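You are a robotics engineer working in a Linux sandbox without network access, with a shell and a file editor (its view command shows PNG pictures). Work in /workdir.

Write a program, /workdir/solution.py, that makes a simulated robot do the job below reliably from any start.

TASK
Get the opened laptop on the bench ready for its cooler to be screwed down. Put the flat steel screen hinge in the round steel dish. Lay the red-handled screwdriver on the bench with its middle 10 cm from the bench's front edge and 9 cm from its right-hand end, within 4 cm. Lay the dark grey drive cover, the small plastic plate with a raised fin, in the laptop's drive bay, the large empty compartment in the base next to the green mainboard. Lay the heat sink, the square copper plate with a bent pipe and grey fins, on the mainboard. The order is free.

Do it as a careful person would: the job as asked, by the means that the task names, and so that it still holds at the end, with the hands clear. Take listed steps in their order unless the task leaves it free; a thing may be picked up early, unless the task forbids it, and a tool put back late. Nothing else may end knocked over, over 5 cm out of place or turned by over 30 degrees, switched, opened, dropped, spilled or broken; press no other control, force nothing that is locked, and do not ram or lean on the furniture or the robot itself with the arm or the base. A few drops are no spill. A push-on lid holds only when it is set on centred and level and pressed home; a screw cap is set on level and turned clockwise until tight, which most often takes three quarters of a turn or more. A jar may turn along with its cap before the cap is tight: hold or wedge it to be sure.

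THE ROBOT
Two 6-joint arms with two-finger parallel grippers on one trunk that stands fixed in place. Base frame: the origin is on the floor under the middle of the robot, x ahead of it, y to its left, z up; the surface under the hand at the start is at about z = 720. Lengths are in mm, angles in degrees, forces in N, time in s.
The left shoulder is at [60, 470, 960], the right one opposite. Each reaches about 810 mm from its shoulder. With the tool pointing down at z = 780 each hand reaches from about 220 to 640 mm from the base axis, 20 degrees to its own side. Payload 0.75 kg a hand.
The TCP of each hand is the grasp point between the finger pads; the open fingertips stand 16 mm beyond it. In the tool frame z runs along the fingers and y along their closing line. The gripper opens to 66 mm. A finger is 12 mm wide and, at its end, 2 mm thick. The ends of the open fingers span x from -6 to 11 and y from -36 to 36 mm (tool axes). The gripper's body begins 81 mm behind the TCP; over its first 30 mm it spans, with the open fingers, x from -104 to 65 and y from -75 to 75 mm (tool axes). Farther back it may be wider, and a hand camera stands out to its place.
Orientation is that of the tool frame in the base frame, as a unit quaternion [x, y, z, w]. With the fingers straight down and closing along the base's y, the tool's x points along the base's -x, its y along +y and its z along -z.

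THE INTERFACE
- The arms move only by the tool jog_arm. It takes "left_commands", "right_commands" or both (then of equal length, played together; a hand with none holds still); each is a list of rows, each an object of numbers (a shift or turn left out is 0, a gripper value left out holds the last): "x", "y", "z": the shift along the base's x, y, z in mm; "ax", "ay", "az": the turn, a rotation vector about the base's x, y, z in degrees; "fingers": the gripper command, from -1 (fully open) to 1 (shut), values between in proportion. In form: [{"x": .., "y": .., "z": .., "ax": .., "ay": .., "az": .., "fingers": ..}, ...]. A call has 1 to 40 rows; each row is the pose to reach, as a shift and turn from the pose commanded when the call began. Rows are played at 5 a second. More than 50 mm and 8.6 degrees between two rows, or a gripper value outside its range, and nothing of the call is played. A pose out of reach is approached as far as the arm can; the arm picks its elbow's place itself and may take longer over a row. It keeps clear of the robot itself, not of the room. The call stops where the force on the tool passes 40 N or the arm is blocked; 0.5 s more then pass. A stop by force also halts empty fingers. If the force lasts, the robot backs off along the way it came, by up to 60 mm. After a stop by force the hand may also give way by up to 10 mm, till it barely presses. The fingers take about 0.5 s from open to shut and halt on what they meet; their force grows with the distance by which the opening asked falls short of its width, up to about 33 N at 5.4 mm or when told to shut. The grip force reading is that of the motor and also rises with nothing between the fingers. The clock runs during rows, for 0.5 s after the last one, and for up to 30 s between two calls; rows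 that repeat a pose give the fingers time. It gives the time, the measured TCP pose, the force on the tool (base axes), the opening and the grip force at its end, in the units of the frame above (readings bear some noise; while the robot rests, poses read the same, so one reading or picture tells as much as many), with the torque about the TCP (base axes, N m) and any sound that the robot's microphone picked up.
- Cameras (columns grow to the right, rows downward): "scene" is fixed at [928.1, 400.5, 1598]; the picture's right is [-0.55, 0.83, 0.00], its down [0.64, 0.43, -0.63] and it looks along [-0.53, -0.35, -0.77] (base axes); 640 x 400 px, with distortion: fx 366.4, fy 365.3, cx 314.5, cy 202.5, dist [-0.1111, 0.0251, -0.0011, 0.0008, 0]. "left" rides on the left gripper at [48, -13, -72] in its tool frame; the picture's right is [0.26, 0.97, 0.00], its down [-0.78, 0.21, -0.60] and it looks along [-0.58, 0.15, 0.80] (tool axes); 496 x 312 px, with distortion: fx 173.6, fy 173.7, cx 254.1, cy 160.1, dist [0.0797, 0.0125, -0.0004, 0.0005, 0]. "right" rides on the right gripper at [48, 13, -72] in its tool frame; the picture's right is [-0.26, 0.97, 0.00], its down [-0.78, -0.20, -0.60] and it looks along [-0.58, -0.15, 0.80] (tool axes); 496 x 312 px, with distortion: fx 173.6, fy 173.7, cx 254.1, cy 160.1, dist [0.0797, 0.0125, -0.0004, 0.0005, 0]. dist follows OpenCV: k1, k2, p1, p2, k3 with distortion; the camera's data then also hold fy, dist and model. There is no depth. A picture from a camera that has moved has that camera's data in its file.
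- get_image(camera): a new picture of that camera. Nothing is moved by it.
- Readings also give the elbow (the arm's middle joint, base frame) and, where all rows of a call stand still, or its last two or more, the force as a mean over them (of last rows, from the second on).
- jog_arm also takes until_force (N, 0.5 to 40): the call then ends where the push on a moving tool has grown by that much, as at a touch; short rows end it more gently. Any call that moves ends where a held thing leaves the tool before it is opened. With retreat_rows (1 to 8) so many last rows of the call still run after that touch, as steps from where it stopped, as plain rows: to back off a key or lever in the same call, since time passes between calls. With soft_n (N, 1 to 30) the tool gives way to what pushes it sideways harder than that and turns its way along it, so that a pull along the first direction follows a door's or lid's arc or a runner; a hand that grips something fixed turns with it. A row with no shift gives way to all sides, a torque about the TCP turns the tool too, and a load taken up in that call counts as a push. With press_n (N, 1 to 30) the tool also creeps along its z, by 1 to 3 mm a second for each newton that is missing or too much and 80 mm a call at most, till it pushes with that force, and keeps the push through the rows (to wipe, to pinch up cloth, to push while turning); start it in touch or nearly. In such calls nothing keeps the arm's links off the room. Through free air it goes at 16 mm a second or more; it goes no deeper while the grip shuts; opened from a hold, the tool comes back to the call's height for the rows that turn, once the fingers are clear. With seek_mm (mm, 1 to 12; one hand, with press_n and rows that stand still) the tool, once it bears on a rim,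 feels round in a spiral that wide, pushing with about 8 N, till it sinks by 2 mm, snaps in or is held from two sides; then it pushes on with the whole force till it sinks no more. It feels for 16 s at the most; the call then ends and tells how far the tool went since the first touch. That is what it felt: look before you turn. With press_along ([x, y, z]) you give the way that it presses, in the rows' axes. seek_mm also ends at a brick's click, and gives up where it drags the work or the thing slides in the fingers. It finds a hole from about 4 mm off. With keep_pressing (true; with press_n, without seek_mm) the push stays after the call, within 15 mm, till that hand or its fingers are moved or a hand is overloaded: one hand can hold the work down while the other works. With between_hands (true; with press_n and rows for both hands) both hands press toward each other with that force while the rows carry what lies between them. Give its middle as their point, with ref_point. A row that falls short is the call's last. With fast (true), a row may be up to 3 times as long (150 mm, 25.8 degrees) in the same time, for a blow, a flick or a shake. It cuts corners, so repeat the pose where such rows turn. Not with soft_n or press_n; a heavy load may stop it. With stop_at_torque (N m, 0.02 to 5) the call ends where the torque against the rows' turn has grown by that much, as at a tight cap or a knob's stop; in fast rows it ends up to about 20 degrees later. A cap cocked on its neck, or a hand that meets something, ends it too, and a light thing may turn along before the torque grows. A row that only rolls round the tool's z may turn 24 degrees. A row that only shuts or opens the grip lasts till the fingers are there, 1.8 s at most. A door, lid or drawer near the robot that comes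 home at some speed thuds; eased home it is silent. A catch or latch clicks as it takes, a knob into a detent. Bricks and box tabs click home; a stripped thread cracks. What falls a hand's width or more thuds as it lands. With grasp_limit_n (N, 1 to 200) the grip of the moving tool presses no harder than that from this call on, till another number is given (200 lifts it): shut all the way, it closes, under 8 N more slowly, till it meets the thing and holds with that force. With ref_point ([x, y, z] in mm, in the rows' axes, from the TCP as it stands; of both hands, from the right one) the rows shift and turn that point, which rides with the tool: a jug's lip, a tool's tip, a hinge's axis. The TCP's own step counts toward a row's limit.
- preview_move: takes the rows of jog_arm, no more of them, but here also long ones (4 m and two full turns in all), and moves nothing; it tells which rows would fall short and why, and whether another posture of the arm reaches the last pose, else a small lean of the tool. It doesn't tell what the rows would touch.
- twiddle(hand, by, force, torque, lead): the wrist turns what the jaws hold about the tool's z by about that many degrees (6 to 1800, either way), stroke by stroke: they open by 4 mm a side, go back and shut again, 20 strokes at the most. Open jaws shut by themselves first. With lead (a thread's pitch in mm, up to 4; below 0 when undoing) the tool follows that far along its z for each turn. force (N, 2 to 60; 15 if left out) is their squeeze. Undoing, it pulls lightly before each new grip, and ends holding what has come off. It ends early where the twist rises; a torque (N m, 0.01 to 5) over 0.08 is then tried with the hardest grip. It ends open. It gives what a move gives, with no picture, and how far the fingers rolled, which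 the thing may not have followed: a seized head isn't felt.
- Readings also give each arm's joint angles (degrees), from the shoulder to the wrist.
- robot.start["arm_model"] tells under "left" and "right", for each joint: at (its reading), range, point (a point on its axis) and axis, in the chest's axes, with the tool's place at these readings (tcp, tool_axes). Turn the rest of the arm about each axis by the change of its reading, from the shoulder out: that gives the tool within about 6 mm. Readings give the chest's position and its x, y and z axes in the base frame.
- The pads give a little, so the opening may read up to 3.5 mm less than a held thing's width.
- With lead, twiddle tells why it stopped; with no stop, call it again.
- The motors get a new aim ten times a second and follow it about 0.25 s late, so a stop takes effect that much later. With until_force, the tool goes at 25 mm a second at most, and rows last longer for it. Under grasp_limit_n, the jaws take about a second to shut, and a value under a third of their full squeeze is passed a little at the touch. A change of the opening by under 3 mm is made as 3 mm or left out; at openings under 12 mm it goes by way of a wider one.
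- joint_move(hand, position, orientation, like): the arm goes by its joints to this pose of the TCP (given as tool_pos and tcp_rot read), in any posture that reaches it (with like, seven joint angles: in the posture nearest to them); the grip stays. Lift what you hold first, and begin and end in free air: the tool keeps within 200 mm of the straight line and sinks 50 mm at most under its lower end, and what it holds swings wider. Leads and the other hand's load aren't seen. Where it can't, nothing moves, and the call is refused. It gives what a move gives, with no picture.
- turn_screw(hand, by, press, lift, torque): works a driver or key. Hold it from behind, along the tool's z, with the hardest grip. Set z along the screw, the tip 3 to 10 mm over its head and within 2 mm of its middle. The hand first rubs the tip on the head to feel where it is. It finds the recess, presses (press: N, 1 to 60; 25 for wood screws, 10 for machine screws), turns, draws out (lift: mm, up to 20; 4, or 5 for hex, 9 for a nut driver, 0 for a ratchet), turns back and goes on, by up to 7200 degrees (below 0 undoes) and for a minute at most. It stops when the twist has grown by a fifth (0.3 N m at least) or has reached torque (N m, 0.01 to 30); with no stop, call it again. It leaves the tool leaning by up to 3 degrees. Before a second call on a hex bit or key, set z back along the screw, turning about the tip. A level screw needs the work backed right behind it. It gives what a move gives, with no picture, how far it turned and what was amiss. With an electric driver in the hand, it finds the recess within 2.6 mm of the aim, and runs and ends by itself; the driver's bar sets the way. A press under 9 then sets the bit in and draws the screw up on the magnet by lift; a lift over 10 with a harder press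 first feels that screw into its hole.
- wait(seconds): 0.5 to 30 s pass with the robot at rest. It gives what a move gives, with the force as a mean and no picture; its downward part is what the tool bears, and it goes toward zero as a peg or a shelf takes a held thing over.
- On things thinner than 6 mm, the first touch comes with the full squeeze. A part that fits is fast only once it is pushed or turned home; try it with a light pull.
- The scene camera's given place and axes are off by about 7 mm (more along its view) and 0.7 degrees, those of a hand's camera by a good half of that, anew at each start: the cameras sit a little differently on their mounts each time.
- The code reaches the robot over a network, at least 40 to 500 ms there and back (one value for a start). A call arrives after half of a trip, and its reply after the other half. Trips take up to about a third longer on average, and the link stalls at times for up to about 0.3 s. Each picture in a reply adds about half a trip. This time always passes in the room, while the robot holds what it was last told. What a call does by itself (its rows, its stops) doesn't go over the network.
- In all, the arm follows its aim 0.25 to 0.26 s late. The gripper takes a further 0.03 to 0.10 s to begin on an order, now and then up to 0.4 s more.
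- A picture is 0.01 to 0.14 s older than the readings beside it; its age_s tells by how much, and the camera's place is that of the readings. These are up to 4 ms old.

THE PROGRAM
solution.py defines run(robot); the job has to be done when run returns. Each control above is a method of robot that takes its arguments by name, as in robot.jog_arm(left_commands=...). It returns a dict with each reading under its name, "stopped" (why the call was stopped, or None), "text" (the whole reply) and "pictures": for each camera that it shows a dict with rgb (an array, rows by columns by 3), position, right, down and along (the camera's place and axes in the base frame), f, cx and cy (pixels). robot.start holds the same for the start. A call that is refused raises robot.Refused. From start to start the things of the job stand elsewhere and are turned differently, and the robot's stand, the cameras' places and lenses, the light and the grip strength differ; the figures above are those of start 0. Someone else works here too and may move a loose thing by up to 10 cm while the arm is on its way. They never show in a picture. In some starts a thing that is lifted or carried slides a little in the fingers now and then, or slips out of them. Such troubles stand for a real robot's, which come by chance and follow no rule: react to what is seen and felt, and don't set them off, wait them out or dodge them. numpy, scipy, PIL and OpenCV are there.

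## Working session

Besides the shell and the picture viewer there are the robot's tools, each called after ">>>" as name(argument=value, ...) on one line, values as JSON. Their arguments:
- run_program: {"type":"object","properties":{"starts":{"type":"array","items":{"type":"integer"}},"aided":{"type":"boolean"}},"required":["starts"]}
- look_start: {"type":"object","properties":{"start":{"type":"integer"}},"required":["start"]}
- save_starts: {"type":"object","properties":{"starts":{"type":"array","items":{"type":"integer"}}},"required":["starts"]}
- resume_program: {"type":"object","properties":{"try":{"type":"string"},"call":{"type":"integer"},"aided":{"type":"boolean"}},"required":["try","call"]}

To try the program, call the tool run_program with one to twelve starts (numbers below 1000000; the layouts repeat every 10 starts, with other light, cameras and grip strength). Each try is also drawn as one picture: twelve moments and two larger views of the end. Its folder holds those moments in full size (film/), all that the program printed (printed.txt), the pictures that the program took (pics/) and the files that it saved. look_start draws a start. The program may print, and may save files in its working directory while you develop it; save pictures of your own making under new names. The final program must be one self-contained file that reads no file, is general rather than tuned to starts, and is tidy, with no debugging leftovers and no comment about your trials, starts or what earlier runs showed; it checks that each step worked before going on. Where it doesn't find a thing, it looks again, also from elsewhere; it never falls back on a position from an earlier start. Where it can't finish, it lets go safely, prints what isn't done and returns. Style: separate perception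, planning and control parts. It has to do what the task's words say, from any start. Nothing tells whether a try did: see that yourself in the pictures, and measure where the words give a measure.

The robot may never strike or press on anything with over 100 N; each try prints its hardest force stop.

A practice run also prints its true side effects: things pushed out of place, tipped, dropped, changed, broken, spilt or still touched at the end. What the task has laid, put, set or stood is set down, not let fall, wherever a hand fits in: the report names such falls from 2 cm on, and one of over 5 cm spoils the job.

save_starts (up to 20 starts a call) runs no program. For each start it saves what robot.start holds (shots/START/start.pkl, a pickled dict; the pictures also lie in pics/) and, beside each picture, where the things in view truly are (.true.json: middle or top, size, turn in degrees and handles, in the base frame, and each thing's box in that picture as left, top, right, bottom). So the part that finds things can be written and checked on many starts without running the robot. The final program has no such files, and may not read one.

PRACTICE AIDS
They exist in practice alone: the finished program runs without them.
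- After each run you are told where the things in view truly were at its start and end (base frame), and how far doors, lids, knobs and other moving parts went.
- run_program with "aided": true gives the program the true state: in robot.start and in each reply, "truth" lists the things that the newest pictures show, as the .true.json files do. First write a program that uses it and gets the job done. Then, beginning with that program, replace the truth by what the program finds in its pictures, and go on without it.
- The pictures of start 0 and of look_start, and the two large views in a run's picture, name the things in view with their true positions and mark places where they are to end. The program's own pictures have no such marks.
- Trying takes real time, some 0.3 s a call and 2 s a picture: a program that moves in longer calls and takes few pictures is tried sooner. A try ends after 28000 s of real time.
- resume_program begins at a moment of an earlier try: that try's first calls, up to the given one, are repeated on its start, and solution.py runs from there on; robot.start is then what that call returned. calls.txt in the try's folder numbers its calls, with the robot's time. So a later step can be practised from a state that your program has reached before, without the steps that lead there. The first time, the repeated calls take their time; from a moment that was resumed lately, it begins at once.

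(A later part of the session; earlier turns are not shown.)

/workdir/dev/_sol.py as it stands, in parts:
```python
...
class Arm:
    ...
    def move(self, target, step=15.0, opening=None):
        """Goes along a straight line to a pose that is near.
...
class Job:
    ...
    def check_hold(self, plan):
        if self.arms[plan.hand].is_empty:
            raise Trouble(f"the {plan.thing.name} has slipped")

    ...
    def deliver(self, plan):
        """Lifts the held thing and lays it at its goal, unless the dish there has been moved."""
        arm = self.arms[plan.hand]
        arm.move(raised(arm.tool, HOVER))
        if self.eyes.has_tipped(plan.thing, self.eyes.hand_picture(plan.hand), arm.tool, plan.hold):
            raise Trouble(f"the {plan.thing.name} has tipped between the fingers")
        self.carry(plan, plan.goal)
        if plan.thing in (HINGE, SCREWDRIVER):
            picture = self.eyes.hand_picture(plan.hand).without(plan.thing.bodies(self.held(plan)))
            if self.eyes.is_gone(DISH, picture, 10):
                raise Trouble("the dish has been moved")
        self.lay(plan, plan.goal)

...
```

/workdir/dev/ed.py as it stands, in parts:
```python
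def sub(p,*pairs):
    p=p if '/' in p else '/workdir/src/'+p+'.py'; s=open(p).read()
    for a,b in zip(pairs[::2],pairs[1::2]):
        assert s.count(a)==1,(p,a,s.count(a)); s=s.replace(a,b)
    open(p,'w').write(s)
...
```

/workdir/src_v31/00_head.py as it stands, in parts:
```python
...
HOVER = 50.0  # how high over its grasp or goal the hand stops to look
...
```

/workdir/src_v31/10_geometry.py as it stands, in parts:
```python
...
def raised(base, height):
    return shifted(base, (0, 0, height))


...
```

```bash
cd /workdir/runs; for d in 037_* 038_*; do echo "== $d"; grep "find hinge\|askew hinge" $d/dbg.txt | tail -4 | cut -c1-150; done
```

```text
== 037_start176
[78] find hinge [414.1  -4.1 735.5] y-0 t0 q0.76 s1.00 next q0.39 s0.63  T [415.  -5. 739.] y0 t0 z736.0
[82] find hinge [413.7  -3.2 735.5] y-0 t0 q0.84 s1.00   T [415.  -5. 739.] y0 t0 z736.0
[102] find hinge [ 383.3 -137.7  734.5] y-30 t0 q0.69 s1.00   T [ 383. -138.  737.] y-30 t0 z734.0
[181] find hinge [ 382.1 -137.6  734.5] y-29 t0 q0.72 s1.00   T [ 383. -138.  737.] y-30 t0 z734.0
== 037_start178
[78] find hinge [364.7  -4.5 735.5] y-0 t0 q0.67 s1.00 next q0.57 s0.46  T [365.  -5. 739.] y0 t0 z736.0
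[82] find hinge [365.5  -4.5 735.5] y0 t0 q0.83 s1.00   T [365.  -5. 739.] y0 t0 z736.0
[103] find hinge [ 376.6 -192.8  734.5] y-30 t0 q0.63 s1.00   T [ 377. -193.  737.] y-30 t0 z734.0
[157] find hinge [ 376.6 -193.5  734.5] y-31 t0 q0.64 s1.00   T [ 377. -193.  737.] y-30 t0 z734.0
== 037_start184
[147] find hinge [369.2 -51.6 735.5] y0 t0 q0.75 s1.00 next q0.40 s1.00  T [365. -55. 739.] y0 t0 z736.0
[151] find hinge [369.4 -51.2 735.5] y0 t0 q0.85 s1.00   T [365. -55. 739.] y0 t0 z736.0
[173] find hinge [ 382.3 -196.   734.5] y-31 t0 q0.66 s1.00   T [ 379. -199.  737.] y-30 t0 z734.0
[229] find hinge [ 382.6 -195.9  734.5] y-31 t0 q0.63 s1.00   T [ 379. -199.  737.] y-30 t0 z734.0
== 038_start180
[111] find hinge [361.6 -52.5 735.5] y1 t0 q0.73 s1.00 next q0.38 s0.63  T [365. -55. 739.] y0 t0 z736.0
[115] find hinge [361.8 -52.3 735.5] y1 t0 q0.87 s1.00   T [365. -55. 739.] y0 t0 z736.0
[135] find hinge [ 396.5 -297.5  734.5] y-61 t0 q0.67 s1.00   T [ 397. -300.  737.] y-61 t0 z734.0
[227] find hinge [ 396.2 -297.5  734.5] y-61 t0 q0.70 s1.00   T [ 397. -300.  737.] y-61 t0 z734.0
== 038_start181
[144] askew hinge 45 [ 413.1 -275.4  733.5] y23 t2 q0.67 s1.00 look0  T [ 406. -274.  737.] y24 t0 z734.0
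[150] find hinge [ 412.4 -275.4  734.5] y23 t0 q0.67 s1.00   T [ 406. -274.  737.] y24 t0 z734.0
[170] find hinge [ 409.7 -294.6  734.5] y30 t0 q0.69 s1.00   T [ 403. -294.  737.] y31 t0 z734.0
[285] find hinge [ 409.4 -294.6  734.5] y29 t0 q0.69 s1.00   T [ 403. -294.  737.] y31 t0 z734.0
== 038_start182
[77] find hinge [310.2 -56.6 735.5] y-0 t0 q0.76 s1.00 next q0.57 s0.33  T [315. -55. 739.] y0 t0 z736.0
[81] find hinge [310.9 -57.  735.5] y-0 t0 q0.91 s1.00   T [315. -55. 739.] y0 t0 z736.0
[101] find hinge [ 283.5 -266.2  734.5] y-30 t0 q0.72 s1.00   T [ 289. -264.  737.] y-30 t0 z734.0
[155] find hinge [ 284.8 -267.   734.5] y-30 t0 q0.75 s1.00   T [ 289. -264.  737.] y-30 t0 z734.0
== 038_start183
[104] find hinge NONE next q0.40 s0.99  T [ 465. -216.  737.] y-30 t0 z734.0
[112] askew hinge 130 [ 465.8 -219.1  731.1] y-30 t1 q0.56 s1.00 look0  T [ 465. -216.  737.] y-30 t0 z734.0
[119] askew hinge 45 [ 465.2 -218.8  732.3] y-30 t1 q0.58 s1.00 look0  T [ 465. -216.  737.] y-30 t0 z734.0
[180] find hinge [ 465.  -219.7  734.5] y-30 t0 q0.66 s1.00   T [ 465. -216.  737.] y-30 t0 z734.0
== 038_start185
[109] find hinge [425.4   4.5 735.5] y1 t0 q0.77 s1.00 next q0.42 s0.68  T [415.  -5. 739.] y0 t0 z736.0
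[113] find hinge [425.5   4.  735.5] y1 t0 q0.86 s1.00   T [415.  -5. 739.] y0 t0 z736.0
[134] find hinge [ 408.  -137.9  734.5] y-30 t0 q0.73 s1.00   T [ 396. -148.  737.] y-31 t0 z734.0
[192] find hinge [ 409.2 -138.5  734.5] y-30 t0 q0.70 s1.00   T [ 396. -148.  737.] y-31 t0 z734.0
== 038_start186
[79] find hinge [413.5  -4.  735.5] y0 t0 q0.77 s0.99 next q0.88 s0.16  T [415.  -5. 739.] y0 t0 z736.0
[83] find hinge [413.8  -3.7 735.5] y1 t0 q0.81 s1.00   T [415.  -5. 739.] y0 t0 z736.0
[104] find hinge [ 380.5 -138.8  734.5] y-30 t0 q0.45 s1.00 next q0.34 s0.39  T [ 380. -139.  737.] y-31 t0 z734.0
[184] find hinge [ 379.5 -137.7  734.5] y-31 t0 q0.70 s1.00   T [ 380. -139.  737.] y-31 t0 z734.0
== 038_start187
[109] find hinge [416.1 -53.4 735.5] y-0 t0 q0.78 s1.00 next q0.50 s0.60  T [415. -55. 739.] y0 t0 z736.0
[113] find hinge [416.2 -53.3 735.5] y0 t0 q0.89 s1.00   T [415. -55. 739.] y0 t0 z736.0
[135] find hinge [ 461.8 -306.6  734.5] y-61 t0 q0.73 s1.00   T [ 461. -308.  737.] y-61 t0 z734.0
[192] find hinge [ 462.3 -307.8  734.5] y-62 t0 q0.72 s1.00   T [ 461. -308.  737.] y-61 t0 z734.0
== 038_start189
[81] find hinge [363.6  45.3 735.5] y0 t0 q0.74 s0.96 next q0.54 s0.64  T [365.  45. 739.] y0 t0 z736.0
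[85] find hinge [363.6  45.5 735.5] y-0 t0 q0.83 s1.00   T [365.  45. 739.] y0 t0 z736.0
[105] find hinge [ 356.  -138.2  734.5] y-27 t0 q0.68 s1.00   T [ 356. -138.  737.] y-27 t0 z734.0
[162] find hinge [ 356.  -138.9  734.5] y-27 t0 q0.71 s1.00   T [ 356. -138.  737.] y-27 t0 z734.0
== 038_start196
[79] find hinge [414.5  -4.1 735.5] y1 t0 q0.75 s1.00 next q0.43 s0.57  T [415.  -5. 739.] y0 t0 z736.0
[83] find hinge [414.   -3.1 735.5] y1 t0 q0.87 s1.00   T [415.  -5. 739.] y0 t0 z736.0
[104] find hinge [ 379.7 -140.   734.5] y-29 t0 q0.47 s1.00 next q0.49 s0.49  T [ 380. -141.  737.] y-30 t0 z734.0
[161] find hinge [ 380.  -139.7  734.5] y-30 t0 q0.75 s1.00   T [ 380. -141.  737.] y-30 t0 z734.0
== 038_start246
[106] find hinge NONE next q0.62 s0.16  T [ 378. -136.  737.] y-30 t0 z734.0
[114] askew hinge 130 [ 378.4 -135.   732.3] y-29 t5 q0.65 s1.00 look0  T [ 378. -136.  737.] y-30 t0 z734.0
[121] askew hinge 45 [ 378.6 -134.8  732.9] y-30 t3 q0.67 s1.00 look0  T [ 378. -136.  737.] y-30 t0 z734.0
[181] find hinge [ 377.5 -135.1  734.5] y-30 t0 q0.78 s1.00   T [ 378. -136.  737.] y-30 t0 z734.0
```

```bash
cd /workdir/dev; python3 - <<'E'
from ed import *
sub('70_job','''        arm.move(raised(arm.tool, HOVER))
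        if self.eyes.has_tipped''','''        arm.move(raised(arm.tool, HOVER))
        self.check_hold(plan)
        if self.eyes.has_tipped''')
E
python3 build.py; python3 lint.py; cd ../src; cat 00_head.py 10_geometry.py 20_shapes.py 30_picture.py
```

```text
unused ['_', '__init__', 'brighter']
long match_maps 41
2154 lines
[(2124, 'print(f"{task.thing.name}: {trouble}")'), (2147, 'print(trouble)'), (2149, 'print(f"Not done: {undone}." if undone else "All four things are at their places.")')]
"""Get the opened laptop ready for its cooler.

The hinge goes into the dish, the screwdriver to its place near the bench's corner, the drive
cover into the drive bay and the heat sink onto the mainboard.

Both arms are first calibrated on the mainboard. Each thing is then found by its outline, moved,
and looked at again, until all four are seen at their places.

Parts of this file: geometry, shapes of the things, perception, planning, control, the job.
Lengths are in mm and angles in degrees; a pose is a 4 x 4 matrix in the base frame.
"""
import copy
from contextlib import suppress
from dataclasses import astuple, dataclass, replace
from functools import cache, cached_property
from typing import NamedTuple

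import cv2
import numpy as np
from scipy.optimize import least_squares
from scipy.spatial.transform import Rotation

HANDS = ("left", "right")
BENCH_Z = 720.0
HOVER = 50.0  # how high over its grasp or goal the hand stops to look
FINGER_GAP = 9.0  # the room on each side of a thing between the fingers that go round it


# ======================================================================================
# Geometry
# ======================================================================================

def pose(position=(0, 0, 0), turn=(0, 0, 0)):
    """The pose with this position and rotation vector; rows of them give as many poses."""
    position, turn = np.broadcast_arrays(position, turn)
    result = np.tile(np.eye(4), turn.shape[:-1] + (1, 1))
    result[..., :3, :3] = Rotation.from_rotvec(np.radians(turn)).as_matrix()
    result[..., :3, 3] = position
    return result


def flat_pose(x, y, yaw, z=BENCH_Z):
    return pose((x, y, z), (0, 0, yaw))


def yaw_turns(step):
    """Turns about the upright, all the way round in such steps."""
    return pose(turn=np.outer(np.arange(0, 360, step), (0, 0, 1)))


def shifted(base, shift):
    """The pose moved along the base's axes."""
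    return pose(shift) @ base


def raised(base, height):
    return shifted(base, (0, 0, height))


def levelled(frame, z):
    """The pose laid flat at this height."""
    return flat_pose(*frame[:2, 3], yaw_of(frame), z)


def apart(first, second):
    """How far two poses are from each other, seen from above."""
    return norm(first[..., :2, 3] - second[..., :2, 3])


def is_near(first, second):
    return apart(first, second) < 10 and abs(yaw_of(inverse(first) @ second)) < 10


def tilt_of(frame):
    return np.degrees(np.arccos(np.clip(frame[2, 2], -1, 1)))


def inverse(poses):
    return np.linalg.inv(poses)


def transform(frame, points):
    """The points in the base frame; with many frames, one set of points for each."""
    origin = frame[:3, 3] if frame.ndim == 2 else frame[:, None, :3, 3]
    return np.asarray(points, float) @ np.swapaxes(frame[..., :3, :3], -1, -2) + origin


def turn_of(poses):
    return Rotation.from_matrix(poses[..., :3, :3]).as_rotvec(degrees=True)


def yaw_of(poses):
    return np.degrees(np.arctan2(poses[..., 1, 0], poses[..., 0, 0]))


def wrap(angle):
    return (angle + 180) % 360 - 180


def norm(vectors):
    return np.linalg.norm(vectors, axis=-1)


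def at_height(points, z):
    """Points of the plane as points in space."""
    points = np.asarray(points, float)
    return np.concatenate([points, np.broadcast_to(z, points.shape[:-1])[..., None]], -1)


def tool_down(position, yaw=0.0, lean=0.0, roll=0.0):
    """A tool pose with the fingers down; lean tips them away from the hand's camera."""
    about_x, about_y, about_z = (np.multiply.outer(angle, axis)
                                 for angle, axis in zip((roll, 180 - lean, yaw), np.eye(3)))
    return pose(position, about_z) @ pose(turn=about_x) @ pose(turn=about_y)


class Chain:
    """The kinematics of one arm, for many postures at once."""

    MOVING = [0, 1, 3, 4, 5, 6]

    def __init__(self, model, chest):
        self.home = np.array(model["at"])[self.MOVING]
        self.limits = np.array(model["range"])[self.MOVING]
        self.points = np.array(model["point"])[self.MOVING] + chest
        axes = np.array(model["axis"])[self.MOVING]
        self.axes = axes / norm(axes)[:, None]
        self.cross = np.cross(np.eye(3), self.axes[:, None])
        self.tool = pose(np.add(model["tcp"], chest))
        self.tool[:3, :3] = Rotation.from_matrix(np.transpose(model["tool_axes"])).as_matrix()

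    def links(self, joints):
        """The tool's poses, and a point and the direction of each joint's axis."""
        angles = np.radians(np.atleast_2d(joints) - self.home)[..., None, None]
        steps = np.zeros(angles.shape[:2] + (4, 4))
        turns = (np.eye(3) + np.sin(angles) * self.cross
                 + (1 - np.cos(angles)) * (self.cross @ self.cross))
        steps[..., :3, :3] = turns
        steps[..., :3, 3] = self.points - (turns @ self.points[..., None])[..., 0]
        steps[..., 3, 3] = 1
        for joint in range(1, 6):
            steps[:, joint] = steps[:, joint - 1] @ steps[:, joint]
        points = (steps[..., :3, :3] @ self.points[..., None])[..., 0] + steps[..., :3, 3]
        axes = (steps[..., :3, :3] @ self.axes[..., None])[..., 0]
        return steps[:, 5] @ self.tool, points, axes

    def forward(self, joints):
        tools = self.links(joints)[0]
        return tools[0] if np.ndim(joints) == 1 else tools

    def solve(self, targets, seed, free=np.ones(6, bool), lever=200.0):
        """The joint angles nearest to the seed for these poses, and what they miss them by.

        Only the free joints move; a turn counts as much as the shift it makes at the lever's end.
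        """
        targets = np.reshape(targets, (-1, 4, 4))
        joints = np.broadcast_to(seed, (len(targets), 6)).astype(float)
        for _ in range(25):
            tools, points, axes = self.links(joints)
            twist = np.radians(turn_of(targets @ inverse(tools)))
            error = np.hstack([targets[:, :3, 3] - tools[:, :3, 3], lever * twist])
            if norm(error).max() < 0.01:
                break
            speeds = np.cross(axes, tools[:, None, :3, 3] - points)
            rates = np.concatenate([speeds, lever * axes], 2) * free[:, None]
            normal = rates @ rates.transpose(0, 2, 1) + 20 * np.eye(6)
            step = np.degrees(np.linalg.solve(normal, rates @ error[..., None])[..., 0])
            joints = joints + step / np.maximum(1, np.abs(step).max(1, keepdims=True) / 25)
        return joints, norm(error)

    def posture(self, targets):
        """The same, in the arm's usual posture with the elbow up and the fingers down."""
        targets = np.reshape(targets, (-1, 4, 4))
        seeds = np.tile(self.home, (len(targets), 1))
        bearings = [np.degrees(np.arctan2(*(place - self.points[0]).T[1::-1]))
                    for place in (targets[:, :3, 3], self.tool[:3, 3])]
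        seeds[:, 0] += (bearings[0] - bearings[1]) * np.sign(self.axes[0, 2])
        seeds[:, 5] += yaw_of(targets @ inverse(self.forward(seeds))) * np.sign(self.axes[5, 2])
        joints, misses = self.solve(targets, seeds)
        return wrap(joints), misses

    def line(self, start, end, step):
        """Postures on the way: the TCP goes straight and eases in, while the hand turns."""
        first, last = self.forward([start, end])[:, :3, 3]
        steps = max(norm(last - first) / step, np.abs(end - start).max() / 7)
        count = max(int(1.25 * steps) + 1, 4)
        shares = np.arange(1, count + 1)[:, None] / count
        shares = (shares + np.sin(shares * np.pi / 2) ** 2) / 2
        seeds = start + shares * (end - start)
        poses = self.forward(seeds)
        poses[:, :3, 3] = first + shares * (last - first)
        return self.solve(poses, seeds)[0]


def combinations(*choices):
    """For each of the choices, its value in every combination of them."""
    return [grid.ravel() for grid in np.meshgrid(*choices)]


def convex_order(points):
    """The indices of the corners of these points' hull in the plane, anticlockwise."""
    return cv2.convexHull(np.float32(points), returnPoints=False)[:, 0]


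def rectangle(x, y, size_x, size_y):
    return np.array([(-1, -1), (1, -1), (1, 1), (-1, 1)]) * (size_x / 2, size_y / 2) + (x, y)


def circle(radius, count=24):
    angles = np.linspace(0, 2 * np.pi, count, endpoint=False)
    return radius * np.stack([np.cos(angles), np.sin(angles)], -1)


def plane_grid(frame, half_x, half_y, step):
    """Points on the frame's xy plane: rows follow its x and columns its y."""
    counts = int(half_x / step), int(half_y / step)
    xs, ys = (np.arange(-count, count + 1) * step for count in counts)
    return transform(frame, at_height(np.stack(np.meshgrid(xs, ys, indexing="ij"), -1), 0.0))


def prism(outline, bottom, top):
    return np.vstack([at_height(outline, bottom), at_height(outline, top)])


def rod(start, end, radius, end_radius=None):
    """A round bar that is not upright."""
    side = np.cross(np.subtract(end, start), (0, 0, 1))
    up = np.cross(side, np.subtract(end, start))
    ring = circle(1, 8) @ np.array([side / norm(side), up / norm(up)])
    return np.vstack([start + radius * ring, end + (end_radius or radius) * ring])


@dataclass
class Block:
    """A box about its frame's origin, with its sides pushed out by the rounding."""
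    frame: np.ndarray
    size: tuple
    rounding: float = 0.0

    def on(self, base):
        return Block(base @ self.frame, self.size, self.rounding)

    @property
    def corners(self):
        x, y, z = self.size
        return transform(self.frame, prism(rectangle(0, 0, x, y), -z / 2, z / 2))

    def beside(self, points):
        """The distance from the sides alone; below zero over, under or in the block."""
        local = transform(inverse(self.frame), points)
        beyond = np.abs(local[..., :2]) - np.divide(self.size[:2], 2)
        return norm(np.maximum(beyond, 0)) + np.minimum(beyond.max(-1), 0) - self.rounding

    def distance(self, points, hollow=False):
        """The distance from the block; if it is hollow, from its thin side walls."""
        flat = np.abs(self.beside(points)) if hollow else self.beside(points)
        up = np.abs((points - self.frame[:3, 3]) @ self.frame[:3, 2]) - self.size[2] / 2
        depth = np.minimum(np.maximum(flat, up), 0)
        return np.hypot(np.maximum(flat, 0), np.maximum(up, 0)) + depth


# ======================================================================================
# Shapes of the things
# ======================================================================================

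# The laptop's frame lies on the bench under the middle of its base, x towards the screen.
LAPTOP_BASE = Block(pose((0, 0, 12)), (251, 340, 24))
LAPTOP_LID = Block(pose((190, 0, 110), (0, 34, 0)), (14, 344, 228))
BAY = Block(pose((-18, 98, 13)), (96, 116, 20))
START_BUTTON = Block(pose((55, -19, 18)), (14, 14, 8))
BOARD_Z, BAY_Z = 15.5, 3.0
BOARD_OUTLINE = np.array([
    (68, 61), (64.2, -30), (57, -87.5), (47.5, -95), (43.5, -107.5), (47.5, -121.2), (57.5, -128),
    (58.2, -148.2), (25, -149.5), (24.5, -163), (14, -163), (14, -153), (-105, -153), (-105, -163),
    (-121, -163), (-121, -54), (-56.2, -50.8), (-39.5, -31.2), (-38, 29), (30.5, 29.5), (32, 40),
    (41.2, 42), (43, 61)])
SOCKET_OUTLINE = np.array([
    (4.7, -88), (4.7, -140), (-4.7, -140), (-8.8, -134.2), (-26.5, -134.2), (-30.5, -140),
    (-40, -140), (-40, -88), (-30.5, -88), (-26.5, -94.2), (-8.8, -94.2), (-4.7, -88)])
SOCKET_WINDOW = (-17.9, -113.9, 22.2, 24.5)
STEEL_STRIP = (90, 50.6, 42, 161)
# Landmarks: x, y and height above the board, and for the dark patches their size.
DARK_PATCHES = np.array([
    (38.6, -9.7, 0.2, 12, 12), (3.5, 8, 0.3, 14.5, 14), (-23.8, -11.9, 0.5, 6, 20),
    (-25.6, -38.5, 0.3, 6, 6), (-40.7, -58, 0.2, 7, 18), (20.5, -30, 0.2, 6.5, 5),
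    (46.7, -66.1, 0, 6, 6), (36.7, -138, -0.5, 7, 7), (50.8, -142.3, -0.7, 5.5, 5.5),
    (-44.4, -132.1, 0, 8, 6), (-77.7, -70, 0.3, 8.5, 9), (-95.4, -139.9, 0, 10, 9),
    (56.4, 32.2, 0.3, 6, 6), (91.2, 121.5, 1.3, 9.5, 10), (104.8, 67.8, 0.6, 3.5, 8.5),
    (73.9, 56.5, 0.7, 2.5, 7.5)])
COPPER_RINGS = np.array([
    (49.4, 50.2, 0.2), (-50.7, -84, -0.2), (-113.9, -59.9, 0.1), (-111.6, -155.8, -0.6)])
SCREW_BOSSES = np.array([
    (38.2, 163.3, -1.2), (48.4, 105.5, -1.8), (-110.2, 147.2, -0.6), (-110, 82.1, -1.1),
    (-114.2, 24.2, -1.6)])
SOCKET_HOLES = np.array([
    (-0.2, -88, 0.7), (-0.2, -139.9, 0.4), (-35.5, -88, 0.8), (-35.5, -140, 0.4)])

# The bench's frame lies at its front right corner; behind its front strip it is not free.
BENCH_FIXTURES = (Block(pose((381, 16, 90)), (40, 40, 180)),
                  Block(pose((383, 881, 90)), (40, 40, 180)),
                  Block(pose((545, 745, 35)), (310, 290, 70)))
ROBOT_SLAB = Block(pose((0, 0, 813)), (370, 1220, 42))


# ======================================================================================
# Perception: pictures
# ======================================================================================

def camera_frame(data):
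    frame = pose(data["position"])
    axes = np.transpose([data["right"], data["down"], data["along"]])
    frame[:3, :3] = Rotation.from_matrix(axes).as_matrix()
    return frame


def white_balanced(rgb):
    """The picture without the colour cast that its nearly grey pixels share."""
    rgb = np.asarray(rgb, np.float32)
    casts = (rgb + 1) / (rgb + 1).mean(2, keepdims=True)
    grey = (np.abs(casts - 1).max(2) < 0.2) & (rgb.min(2) > 50) & (rgb.max(2) < 245)
    cast = np.median(np.vstack([casts[grey], np.ones((1, 3), np.float32)]), axis=0)
    return np.minimum(rgb / cast, 255 / cast.max())


class Picture:
    """One picture with its camera's place, which the calibration may put right."""

    def __init__(self, data, hand=None, joints=None):
        self.rgb = white_balanced(data["rgb"])
        self.focal = np.array([data["f"], data.get("fy", data["f"])])
        self.centre = np.array([data["cx"], data["cy"]])
        self.dist = np.array(data.get("dist", np.zeros(5)), float)
        self.frame = camera_frame(data)
        self.hand, self.joints = hand, joints
        self.clear = np.ones(self.rgb.shape[:2], np.float32)
        red, green, blue = np.moveaxis(self.rgb, -1, 0)
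        light = np.log(self.rgb.mean(2) + 15)
        redness = 6 * (red - green) / (red + green + 30)
        darkness = 2.5 * (np.percentile(light, 80) - light)
        blueness = cv2.GaussianBlur(25 * (blue - red) / (blue + red + 30), (0, 0), 0.7)
        self.tints = np.dstack([redness, darkness, blueness]).astype(np.float32)

    def lens(self, local):
        """The pixels of points given in the camera's own axes."""
        depth = np.maximum(local[..., 2], 1.0)
        x, y = local[..., 0] / depth, local[..., 1] / depth
        k1, k2, p1, p2, k3 = self.dist
        r2 = np.minimum(x * x + y * y, 3.0)
        gain = 1 + r2 * (k1 + r2 * (k2 + r2 * k3))
        u = x * gain + 2 * p1 * x * y + p2 * (r2 + 2 * x * x)
        v = y * gain + p1 * (r2 + 2 * y * y) + 2 * p2 * x * y
        return np.stack([u, v], -1) * self.focal + self.centre

    def project(self, points):
        return self.lens((points - self.frame[:3, 3]) @ self.frame[:3, :3])

    def hide(self, body, margin=2):
        """Marks what a convex body in the base frame covers as not in view."""
        local = transform(inverse(self.frame), body)
        ahead, behind = local[local[:, 2] >= 5, None], local[local[:, 2] < 5]
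        cuts = ahead + (behind - ahead) * (ahead[..., 2:] - 5) / (ahead[..., 2:] - behind[:, 2:])
        local = np.vstack([ahead[:, 0], cuts.reshape(-1, 3)])
        if len(local) < 3:
            return
        corners = local[convex_order(local[:, :2] / local[:, 2:])]
        rim = np.linspace(corners, np.roll(corners, -1, 0), 30, axis=1).reshape(-1, 3)
        pixels = np.clip(self.lens(rim), -30000, 30000).round().astype(np.int32)
        cv2.fillPoly(self.clear, [pixels], 0)
        cv2.polylines(self.clear, [pixels], True, 0, 2 * margin)

    def without(self, bodies):
        """A copy in which these bodies are hidden, too."""
        picture = copy.copy(self)
        picture.clear = self.clear.copy()
        for body in bodies:
            picture.hide(body)
        return picture

    def read(self, image, pixels):
        """The image's values at these pixels; zero beyond its border."""
        grid = pixels.reshape(-1, pixels.shape[-2], 2).astype(np.float32)
        values = cv2.remap(image, grid, None, cv2.INTER_LINEAR)
        return values.reshape(pixels.shape[:-1] + image.shape[2:])

    def sample(self, points, image=None):
        """The colours at these points in space, and whether they are in view."""
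        pixels = self.project(points)
        seen = self.read(self.clear, pixels) > 0.99
        return self.read(self.rgb if image is None else image, pixels), seen

    def sharpness(self, points):
        """Pixels per mm on a level surface at these points."""
        depth = np.maximum((points - self.frame[:3, 3]) @ self.frame[:3, 2], 1.0)
        return self.focal[0] * np.sqrt(np.abs(self.frame[2, 3] - points[..., 2]) / depth ** 3)


class Drawing:
    """A square top view that is drawn in mm about its middle."""

    def __init__(self, half, step, channels=()):
        self.step, self.middle = step, int(half / step)
        self.image = np.zeros((2 * self.middle + 1,) * 2 + channels, np.uint8)

    def polygon(self, outline, colour):
        pixels = (np.asarray(outline)[:, 1::-1] / self.step + self.middle) * 16
        cv2.fillPoly(self.image, [pixels.round().astype(np.int32)], colour, shift=4)

    def box(self, x, y, size_x, size_y, colour):
        self.polygon(rectangle(x, y, size_x, size_y), colour)

    def disc(self, x, y, radius, colour):
        self.polygon(circle(radius) + (x, y), colour)


def ramp(values, low, high):
    return np.clip((values - low) / (high - low), 0, 1).astype(np.float32)


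def greenness(rgb):
    red, green, blue = np.moveaxis(rgb, -1, 0)
    return ramp((green - red) / (green + 15), 0.05, 0.18) * ramp(blue / (green + 1), 0.3, 0.45)


def peak(scores):
    """The row and column of the highest score, finer than a pixel, or None at the border."""
    row, column = np.unravel_index(np.argmax(scores), scores.shape)
    if not (0 < row < scores.shape[0] - 1 and 0 < column < scores.shape[1] - 1):
        return None
    lines = scores[row - 1:row + 2, column], scores[row, column - 1:column + 2]
    return np.add((row, column), [(a - c) / (2 * (a - 2 * b + c) - 1e-9) for a, b, c in lines])
```

```bash
cd /workdir/src; cat 31_board.py 33_calib.py 34_bench.py 50_plan.py | cut -c1-200
```

```text
# ======================================================================================
# Perception: the mainboard as a reference, and the arms' calibration
# ======================================================================================

def draw_board(step):
    green, dark, copper, steel = (60, 150, 95), (50, 50, 55), (225, 175, 130), (220, 225, 230)
    drawing = Drawing(180, step, (3,))
    drawing.image[:] = 30
    drawing.polygon(BOARD_OUTLINE, green)
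    drawing.box(*STEEL_STRIP, (150, 150, 140))
    drawing.polygon(SOCKET_OUTLINE, steel)
    drawing.box(*SOCKET_WINDOW, green)
    drawing.box(-113, -155.5, 16, 15, (200, 150, 110))
    for x, y, _, size_x, size_y in DARK_PATCHES:
        drawing.box(x, y, size_x, size_y, dark)
    for spots, outer, inner, rim, core in ((COPPER_RINGS, 4.5, 1.5, copper, dark),
                                           (SCREW_BOSSES, 4, 1.3, (170, 165, 145), dark),
                                           (SOCKET_HOLES, 4.8, 2.2, steel, green)):
        for x, y, _ in spots:
            drawing.disc(x, y, outer, rim)
            drawing.disc(x, y, inner, core)
    return drawing


class BoardFinder:
    """Finds the mainboard by its green shape and then by its chips, rings and holes."""

    COARSE = 3.0

    def __init__(self):
        drawing = draw_board(0.25)
        self.image = cv2.GaussianBlur(drawing.image.astype(np.float32), (0, 0), 3)
        self.marks = np.vstack([DARK_PATCHES[:, :3], COPPER_RINGS, SCREW_BOSSES, SOCKET_HOLES,
                                [SOCKET_WINDOW[:2] + (0.6,)]]) + (0, 0, BOARD_Z)
        rounds = len(self.marks) - len(DARK_PATCHES) - 1
        sizes = np.r_[DARK_PATCHES[:, 3:].max(1), np.full(rounds, 9), max(SOCKET_WINDOW[2:])]
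        self.patches = [self.colours(plane_grid(pose(mark), size / 2 + 3, size / 2 + 3, 1))
                        for mark, size in zip(self.marks, sizes)]

    def colours(self, points):
        """What the bare laptop looks like at these points of its own frame."""
        pixels = (points[..., 1::-1] + 180) * 4
        return cv2.remap(self.image, pixels.astype(np.float32), None, cv2.INTER_LINEAR)

    def outline_match(self, picture, guess, reach, turns):
        """The laptop's pose at which the board's shape covers the most green, and that share."""
        board = guess @ pose((0, 0, BOARD_Z))
        grid = plane_grid(board, 180 + reach, 180 + reach, self.COARSE)
        colours, seen = picture.sample(grid)
        evidence = (2 * greenness(colours) - 1) * seen
        best = (-np.inf, guess)
        for turn in turns:
            local = plane_grid(pose(turn=(0, 0, -turn)), 180, 180, self.COARSE)
            green = greenness(self.colours(local))
            shape = green - 0.5 * (cv2.dilate(green, np.ones((9, 9))) - green)
            scores = cv2.matchTemplate(evidence.astype(np.float32), shape, cv2.TM_CCORR)
            spot = np.unravel_index(np.argmax(scores), scores.shape)
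            shift = (np.array(spot) - (np.array(scores.shape) - 1) / 2) * self.COARSE
            if scores.max() / green.sum() > best[0]:
                best = (scores.max() / green.sum(), guess @ flat_pose(*shift, turn, 0))
        return best[1], best[0]

    def landmarks(self, picture, laptop, reach):
        """The indices and pixels of the landmarks that show near their expected places."""
        found, pixels = [], []
        for index, (mark, patch) in enumerate(zip(self.marks, self.patches)):
            frame = laptop @ pose(mark)
            half = len(patch) // 2 + reach
            colours, seen = picture.sample(plane_grid(frame, half, half, 1))
            if picture.sharpness(frame[:3, 3]) < 0.4 or not seen[reach:-reach, reach:-reach].all():
                continue
            scores = cv2.matchTemplate(colours, patch, cv2.TM_CCOEFF_NORMED)
            spot = peak(scores)
            if spot is not None and scores.max() > 0.6:
                found.append(index)
                pixels.append(picture.project(transform(frame, [*(spot - reach), 0])))
        return np.array(found, int), np.reshape(pixels, (-1, 2))

    def measure(self, picture, laptop):
        """Points of the laptop's frame and their pixels, or None where too little shows."""
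        for coarse in (False, True):
            guess = laptop
            if coarse:
                guess = self.outline_match(picture, laptop, 90, np.arange(-12, 13, 3))[0]
            for reach in (9, 6, 3):
                found, pixels = self.landmarks(picture, guess, reach)
                if len(found) < 6:
                    break
                guess, misses = self.fit(picture, guess, self.marks[found], pixels)
            else:
                good = misses < 1.2
                if good.sum() >= 7 and good.mean() > 0.7:
                    return self.marks[found[good]], pixels[good]
        return None

    @staticmethod
    def fit(picture, laptop, points, pixels):
        """Where the laptop seems to lie, if the camera's place is taken as it is."""
        def moved(change):
            return picture.frame @ pose(change[:3], change[3:]) @ inverse(picture.frame) @ laptop

        def misses(change):
            return picture.project(transform(moved(change), points)) - pixels

        def residuals(change):
            return np.r_[misses(change).ravel(), change[:3] / 40, change[3:] / 10]

        change = np.zeros(6)
        for scale in (4.0, 0.7):
            change = least_squares(residuals, change, loss="cauchy", f_scale=scale, max_nfev=20).x
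        return moved(change), norm(misses(change))


# ======================================================================================
# Perception: the arms' calibration
# ======================================================================================

class Calibration:
    """The joints' offsets, the hand cameras' mounts and the laptop's pose that fit all views."""

    SPREAD = np.array([1.5, 0.8, 0.8, 3, 1.5, 3, 0.3, 0.3, 0.4, 0.4, 0.4, 0.4])
    LAPTOP_SPREAD = np.array([20, 20, 3.0])

    def __init__(self, chains, mounts, laptop):
        self.chains, self.given_mounts, self.mounts = chains, mounts, dict(mounts)
        self.errors = {hand: np.zeros(12) for hand in HANDS}
        self.laptop = laptop
        self.views = []

    def offsets(self, hand):
        return self.errors[hand][:6]

    def mount(self, hand, errors=None):
        errors = self.errors[hand] if errors is None else errors
        return pose(FINGERTIP + errors[6:9], errors[9:]) @ pose(-FINGERTIP) @ self.mounts[hand]

    def tool(self, hand, joints):
        return self.chains[hand].forward(joints + self.offsets(hand))

    def camera(self, hand, joints):
        return self.tool(hand, joints) @ self.mount(hand)

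    def see_fingers(self, hand, pictures):
        """Shifts the camera's mount so that the open fingers lie where these pictures show them."""
        view = copy.copy(pictures[0])
        view.frame, view.clear = self.given_mounts[hand], np.ones_like(view.clear)
        view.tints = np.float32(np.percentile([picture.tints for picture in pictures], 25, axis=0))
        fingers = [Part(finger, DARK) for finger in both_fingers(FINGER, FULL_OPENING)]
        outline = Outline(Thing("fingers", fingers), view.frame[:3, 3], 1.5)
        outline.weights = 1.0 * (outline.points[:, 2] > -20)
        shift = np.zeros(3)
        for step, count in ((1.5, 8), (0.5, 4), (0.2, 3)):
            shifts = shift + step * np.mgrid[(slice(-count, count + 1),) * 3].reshape(3, -1).T
            shift = shifts[np.argmax(outline.contrast(view, pose(shifts), step)[0])]
        self.mounts[hand] = shifted(view.frame, -shift)

    def add_view(self, picture, points, pixels):
        self.views.append((picture, points, pixels))
        self.refit()

    def refit(self):
        first = self.laptop

        def residuals(values):
            laptop = first @ flat_pose(*values[24:], 0)
            parts = [values / np.r_[self.SPREAD, self.SPREAD, self.LAPTOP_SPREAD]]
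            for hand, errors in zip(HANDS, values[:24].reshape(2, 12)):
                views = [view for view in self.views if view[0].hand == hand]
                if not views:
                    continue
                mount = self.mount(hand, errors)
                joints = np.array([picture.joints for picture, _, _ in views]) + errors[:6]
                into_camera = inverse(self.chains[hand].forward(joints) @ mount) @ laptop
                for (picture, points, pixels), frame in zip(views, into_camera):
                    parts.append((picture.lens(transform(frame, points)) - pixels).ravel())
            return np.concatenate(parts)

        start = np.r_[self.errors["left"], self.errors["right"], 0, 0, 0]
        values = least_squares(residuals, start, loss="soft_l1", f_scale=2, max_nfev=25).x
        self.errors = dict(zip(HANDS, values[:24].reshape(2, 12)))
        self.laptop = first @ flat_pose(*values[24:], 0)


# ======================================================================================
# Perception: the bench's edges
# ======================================================================================

def edge_evidence(picture, strip, half_depth, half_length):
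    """For each x of the strip: how clearly a plain surface begins there, and how much shows."""
    colours, seen = picture.sample(plane_grid(strip, half_depth + 14, half_length, 2))
    levels = np.log(colours + 15) * seen[..., None]
    levels, seen = (cv2.blur(np.float32(image), (11, 1)) for image in (levels, seen))
    rows = len(levels) - 14
    outer, inner, deeper, deepest = (levels[start:start + rows] for start in (5, 9, 11, 14))
    seen = np.min([seen[start:start + rows] for start in (5, 9, 14)], 0) > 0.99
    uneven = np.maximum(norm(deeper - inner), norm(deepest - deeper))
    return (np.tanh((norm(outer - inner) - 2 * uneven).clip(0) / 0.06) * seen).sum(1), seen.sum(1)


def find_edge(pictures, strip, half_depth, half_length, turns=(0,)):
    """A frame on the straight edge that all views show at one place of the bench's plane.

    Lines on the floor lie far below that plane, so each view shows them elsewhere.
    """
    best = (0.0, strip)
    for turn in turns:
        frame = strip @ pose(turn=(0, 0, turn))
        sums, counts = np.moveaxis(
            [edge_evidence(picture, frame, half_depth, half_length) for picture in pictures], 1, 0)
        scores = (sums.sum(0) - sums.max(0)) / (counts.sum(0) - counts.max(0) + 40)
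        scores = np.convolve(scores, [0.25, 0.5, 0.25], "same")
        if scores.max() > best[0]:
            best = (scores.max(), frame @ pose((2 * (np.argmax(scores) - len(scores) // 2), 0, 0)))
    return best[1], best[0]


# ======================================================================================
# Planning: poses and ways of one arm
# ======================================================================================

class Trouble(Exception):
    """A step that did not work out; the job looks again and tries anew."""


@dataclass
class Plan:
    """A way to move a thing to a goal.

    Reach and hold are the tool's poses in the thing's frame, before and after the fingers shut.
    """
    thing: Thing
    hand: str
    grip: Grip
    opening: float
    reach: np.ndarray
    hold: np.ndarray
    goal: np.ndarray
    cost: float

    def fits(self, opening):
        """Whether shut fingers can hold the thing; the hinge may have tipped up between them."""
        return self.thing is HINGE if opening < 1.5 else abs(opening - self.grip.width) < 6.5


@cache
def ways_to_take(thing):
    """Grips, openings, reaches, holds and costs for the ways in which a hand can take a thing.

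    The shutting fingers turn the thing till it lies flat on their pads, so a twist of the tool
    is lost, and so is a roll unless the thing is round.
    """
    index, flip, lean, roll, twist = combinations(
        range(len(thing.grips)), (0, 180), (-38, -26, -16, -8, 0, 8, 16, 26, 38),
        (-24, -14, -5, 0, 5, 14, 24), (0,) if thing.is_round else (-30, 0, 30))
    grips = [thing.grips[number] for number in index]
    tips, yaw, width, _, is_round, finesse, costs = map(np.array, zip(*map(astuple, grips)))
    tips = tips + np.outer(width / 2 * np.sin(np.radians(np.abs(roll))), (0, 0, 1))
    openings = np.minimum(width + 2 * FINGER_GAP + np.abs(twist) / 3, FULL_OPENING)
    reaches = tool_down(tips, yaw + flip + twist, lean, roll) @ pose(-FINGERTIP)
    holds = tool_down(tips, yaw + flip, lean, roll * is_round) @ pose(-FINGERTIP)
    skew = (roll / np.where(is_round, 8, 3.5)) ** 2 + (roll / 13) ** 4 + (twist / 7) ** 2
    return grips, openings, reaches, holds, costs + (lean / 9) ** 2 + finesse * skew


class Planner:
    """Chooses poses and ways that one arm reaches with ease and that keep clear of the room."""

    EASY_LOW = np.array([-150, -95, 40, -70, 20, -163])
    EASY_HIGH = np.array([150, 60, 150, 70, 116, 163])
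    SIGHT_LINE = np.array([-0.22, 0, 1]) / np.hypot(0.22, 1)
    BARRED = 1000.0
    # Detours: how much higher, how far past the laptop's middle at most, how far out from its lid.
    DETOURS = ((0, np.inf, 0), (25, np.inf, 0), (0, 0, 0), (25, -50, 0), (0, np.inf, 300),
               (25, 100, 320), (90, np.inf, 0), (90, -50, 0), (220, 0, 0))

    def __init__(self, hand, chain, room, field_of_view):
        self.hand, self.chain, self.room, self.field_of_view = hand, chain, room, field_of_view

    def clearances(self, tools, opening, thing=None, hollow=False):
        """For each pose, how far the hand stays from the fixed blocks and from the low things."""
        spread = np.multiply.outer(opening, (0, 0.5, 0))[..., None, :]
        middles = transform(tools, HAND_BALLS[:, :3] + HAND_BALLS[:, 4:] * spread)
        return (self.room.distances(middles, thing, hollow) - HAND_BALLS[:, 3]).min(-1)

    def postures(self, tools, clearances, wanted):
        """Joint angles for these poses, and a cost for strain and for want of clearance."""
        joints, misses = self.chain.posture(tools)
        strain = np.maximum(self.EASY_LOW - joints, joints - self.EASY_HIGH).max(1).clip(0)
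        barred = (misses > 1) | (strain > 8) | (clearances[0] < 0) | (clearances[1] < -20)
        tightness = (1 - clearances / [[wanted], [0.7 * wanted]]).clip(0)
        costs = 2 * strain + 25 * (tightness ** 2).sum(0) + 8 * (-clearances[1]).clip(0)
        return joints, costs + self.BARRED * barred

    def hidden(self, tools, points):
        """The share of these points that the hand's camera would not see."""
        return 1 - self.field_of_view.sample(transform(inverse(tools), points))[1].mean(-1)

    def view(self, start, points, distance, yaw=None, lean=10):
        """A posture from which the camera sees these points from about this far."""
        yaws, leans, rolls = combinations(
            np.arange(-165, 181, 15), (-20, -10, 0, 10, 20, 35), (-25, -12, 0, 12, 25))
        tools = tool_down((0, 0, 0), yaws, leans, rolls)
        middle = (points.min(0) + points.max(0)) / 2
        eye = self.field_of_view.frame[:3, 3]
        tools[:, :3, 3] = middle - tools[:, :3, :3] @ (eye + distance * self.SIGHT_LINE)
        joints, costs = self.postures(tools, self.clearances(tools, FULL_OPENING), 50)
        sight = np.linspace(middle, transform(tools, [eye])[:, 0], 12, axis=1)
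        screened = self.room.distances(sight)[0].min(1) < 5
        costs += 40 * (self.hidden(tools, points) + screened) + 0.3 * np.hypot(leans - lean, rolls)
        if yaw is None:
            costs += 0.05 * np.abs(joints - start).max(1)
        else:
            costs += 0.3 * np.abs(wrap(yaws - yaw))
        if costs.min() >= self.BARRED:
            raise Trouble(f"the {self.hand} hand has no place to look from")
        return joints[np.argmin(costs)]

    def at_place(self, thing, place, holds, openings):
        """Postures and their costs for a hand with its fingers round a thing that lies here."""
        tools = place @ holds
        clearances = self.clearances(tools, openings, thing, hollow=True)
        joints, costs = self.postures(tools, clearances, 25)
        spread = np.multiply.outer(openings, [(0, -0.5, 0), (0, 0.5, 0)])
        tips = transform(tools, FINGERTIP + spread)
        sunk = (BENCH_Z + self.room.heights(tips, thing) - tips[..., 2]).max(1)
        return joints, costs + 3 * (sunk - 2).clip(0)

    def grasp(self, thing, place, goals, start, failed):
        """The easiest plan to move a thing to one of the goals, unlike the plans that failed."""
        grips, openings, reaches, holds, own_costs = ways_to_take(thing)
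        loose = np.array([grip.loose for grip in grips])
        taking, costs = self.at_place(thing, place, reaches, openings)
        above = raised(place @ reaches, HOVER)
        costs += own_costs + 3 * (8 - self.clearances(above, FULL_OPENING, thing)[0]).clip(0)
        costs += 8 * self.hidden(above, transform(place, thing.corners))
        costs += 0.01 * np.abs(taking - start).max(1)
        for plan in failed:
            changes = inverse(plan.reach) @ reaches
            costs += 15 * (1 - norm(turn_of(changes)) / 40 - norm(changes[:, :3, 3]) / 40).clip(0)
        usable = np.argsort(costs)[:80]
        plans = []
        for goal, goal_cost in goals:
            laying, total = self.at_place(thing, goal, holds[usable], loose[usable])
            total += costs[usable] + goal_cost + 0.02 * np.abs(laying - taking[usable]).max(1)
            best = usable[np.argmin(total)]
            plans.append(Plan(thing, self.hand, grips[best], openings[best], reaches[best],
                              holds[best], goal, total.min()))
        return min(plans, key=lambda plan: plan.cost)

    def clearance_on_way(self, tools, opening, plan):
        """The least clearance of the hand, and of what it holds by the plan, at these poses."""
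        if plan is None:
            return self.clearances(tools, opening).min()
        load = transform(tools @ inverse(plan.hold), plan.thing.block.corners)
        return min(self.clearances(tools, opening, plan.thing).min(),
                   self.room.distances(load, plan.thing).min())

    def route(self, start, end, opening, plan=None):
        """The joint path to a posture: straight if that is clear, else higher or drawn back."""
        ends = self.chain.forward([start, end])
        wanted = min(20, self.clearance_on_way(ends, opening, plan) - 2)
        low, high = self.chain.limits.T
        best = (0, None)
        for stations in self.detours(start, end, ends):
            path = np.vstack([self.chain.line(*leg, 35) for leg in zip(stations, stations[1:])])
            fine = np.linspace(np.vstack([start, path[:-1]]), path, 4)[1:].reshape(-1, 6)
            if (fine < low + 2).any() or (fine > high - 2).any():
                continue
            clearance = self.clearance_on_way(self.chain.forward(fine), opening, plan)
            if clearance >= wanted:
                return path
            best = max(best, (clearance, path), key=lambda pair: pair[0])
        if best[1] is None:
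            raise Trouble(f"the {self.hand} hand has no clear way")
        return best[1]

    def detours(self, start, end, ends):
        """Lists of postures from the start to the end: straight, and then by each detour."""
        yield [start, end]
        front, middle = self.room.laptop[:2, 3]
        x, y, z = ends[:, :3, 3].T
        for rise, limit, side in self.DETOURS:
            aside = np.maximum(np.abs(y - middle), side * (x > front))
            stations = ends.copy()
            stations[:, 0, 3] = np.minimum(x, front + limit)
            stations[:, 1, 3] = middle + np.sign(y - middle) * aside
            stations[:, 2, 3] = np.maximum(z, min(z.max(), z.min() + 120) + rise)
            joints, misses = self.chain.solve(stations, np.array([start, end]))
            if misses.max() < 1:
                moved = norm(stations[:, :3, 3] - ends[:, :3, 3]) > 3
                yield [start, *joints[moved], end]
```

```bash
cd /workdir/dev; cp ../solution.py final_v32.py; rm -rf ../src_v32 src_v32; cp -r ../src src_v32; grep -n "pickle\|truth\|open(\|dev only" ../solution.py; md5sum ../solution.py
```

```text
70ed1ac67ffae21c5b98c2693fb22431  ../solution.py
```

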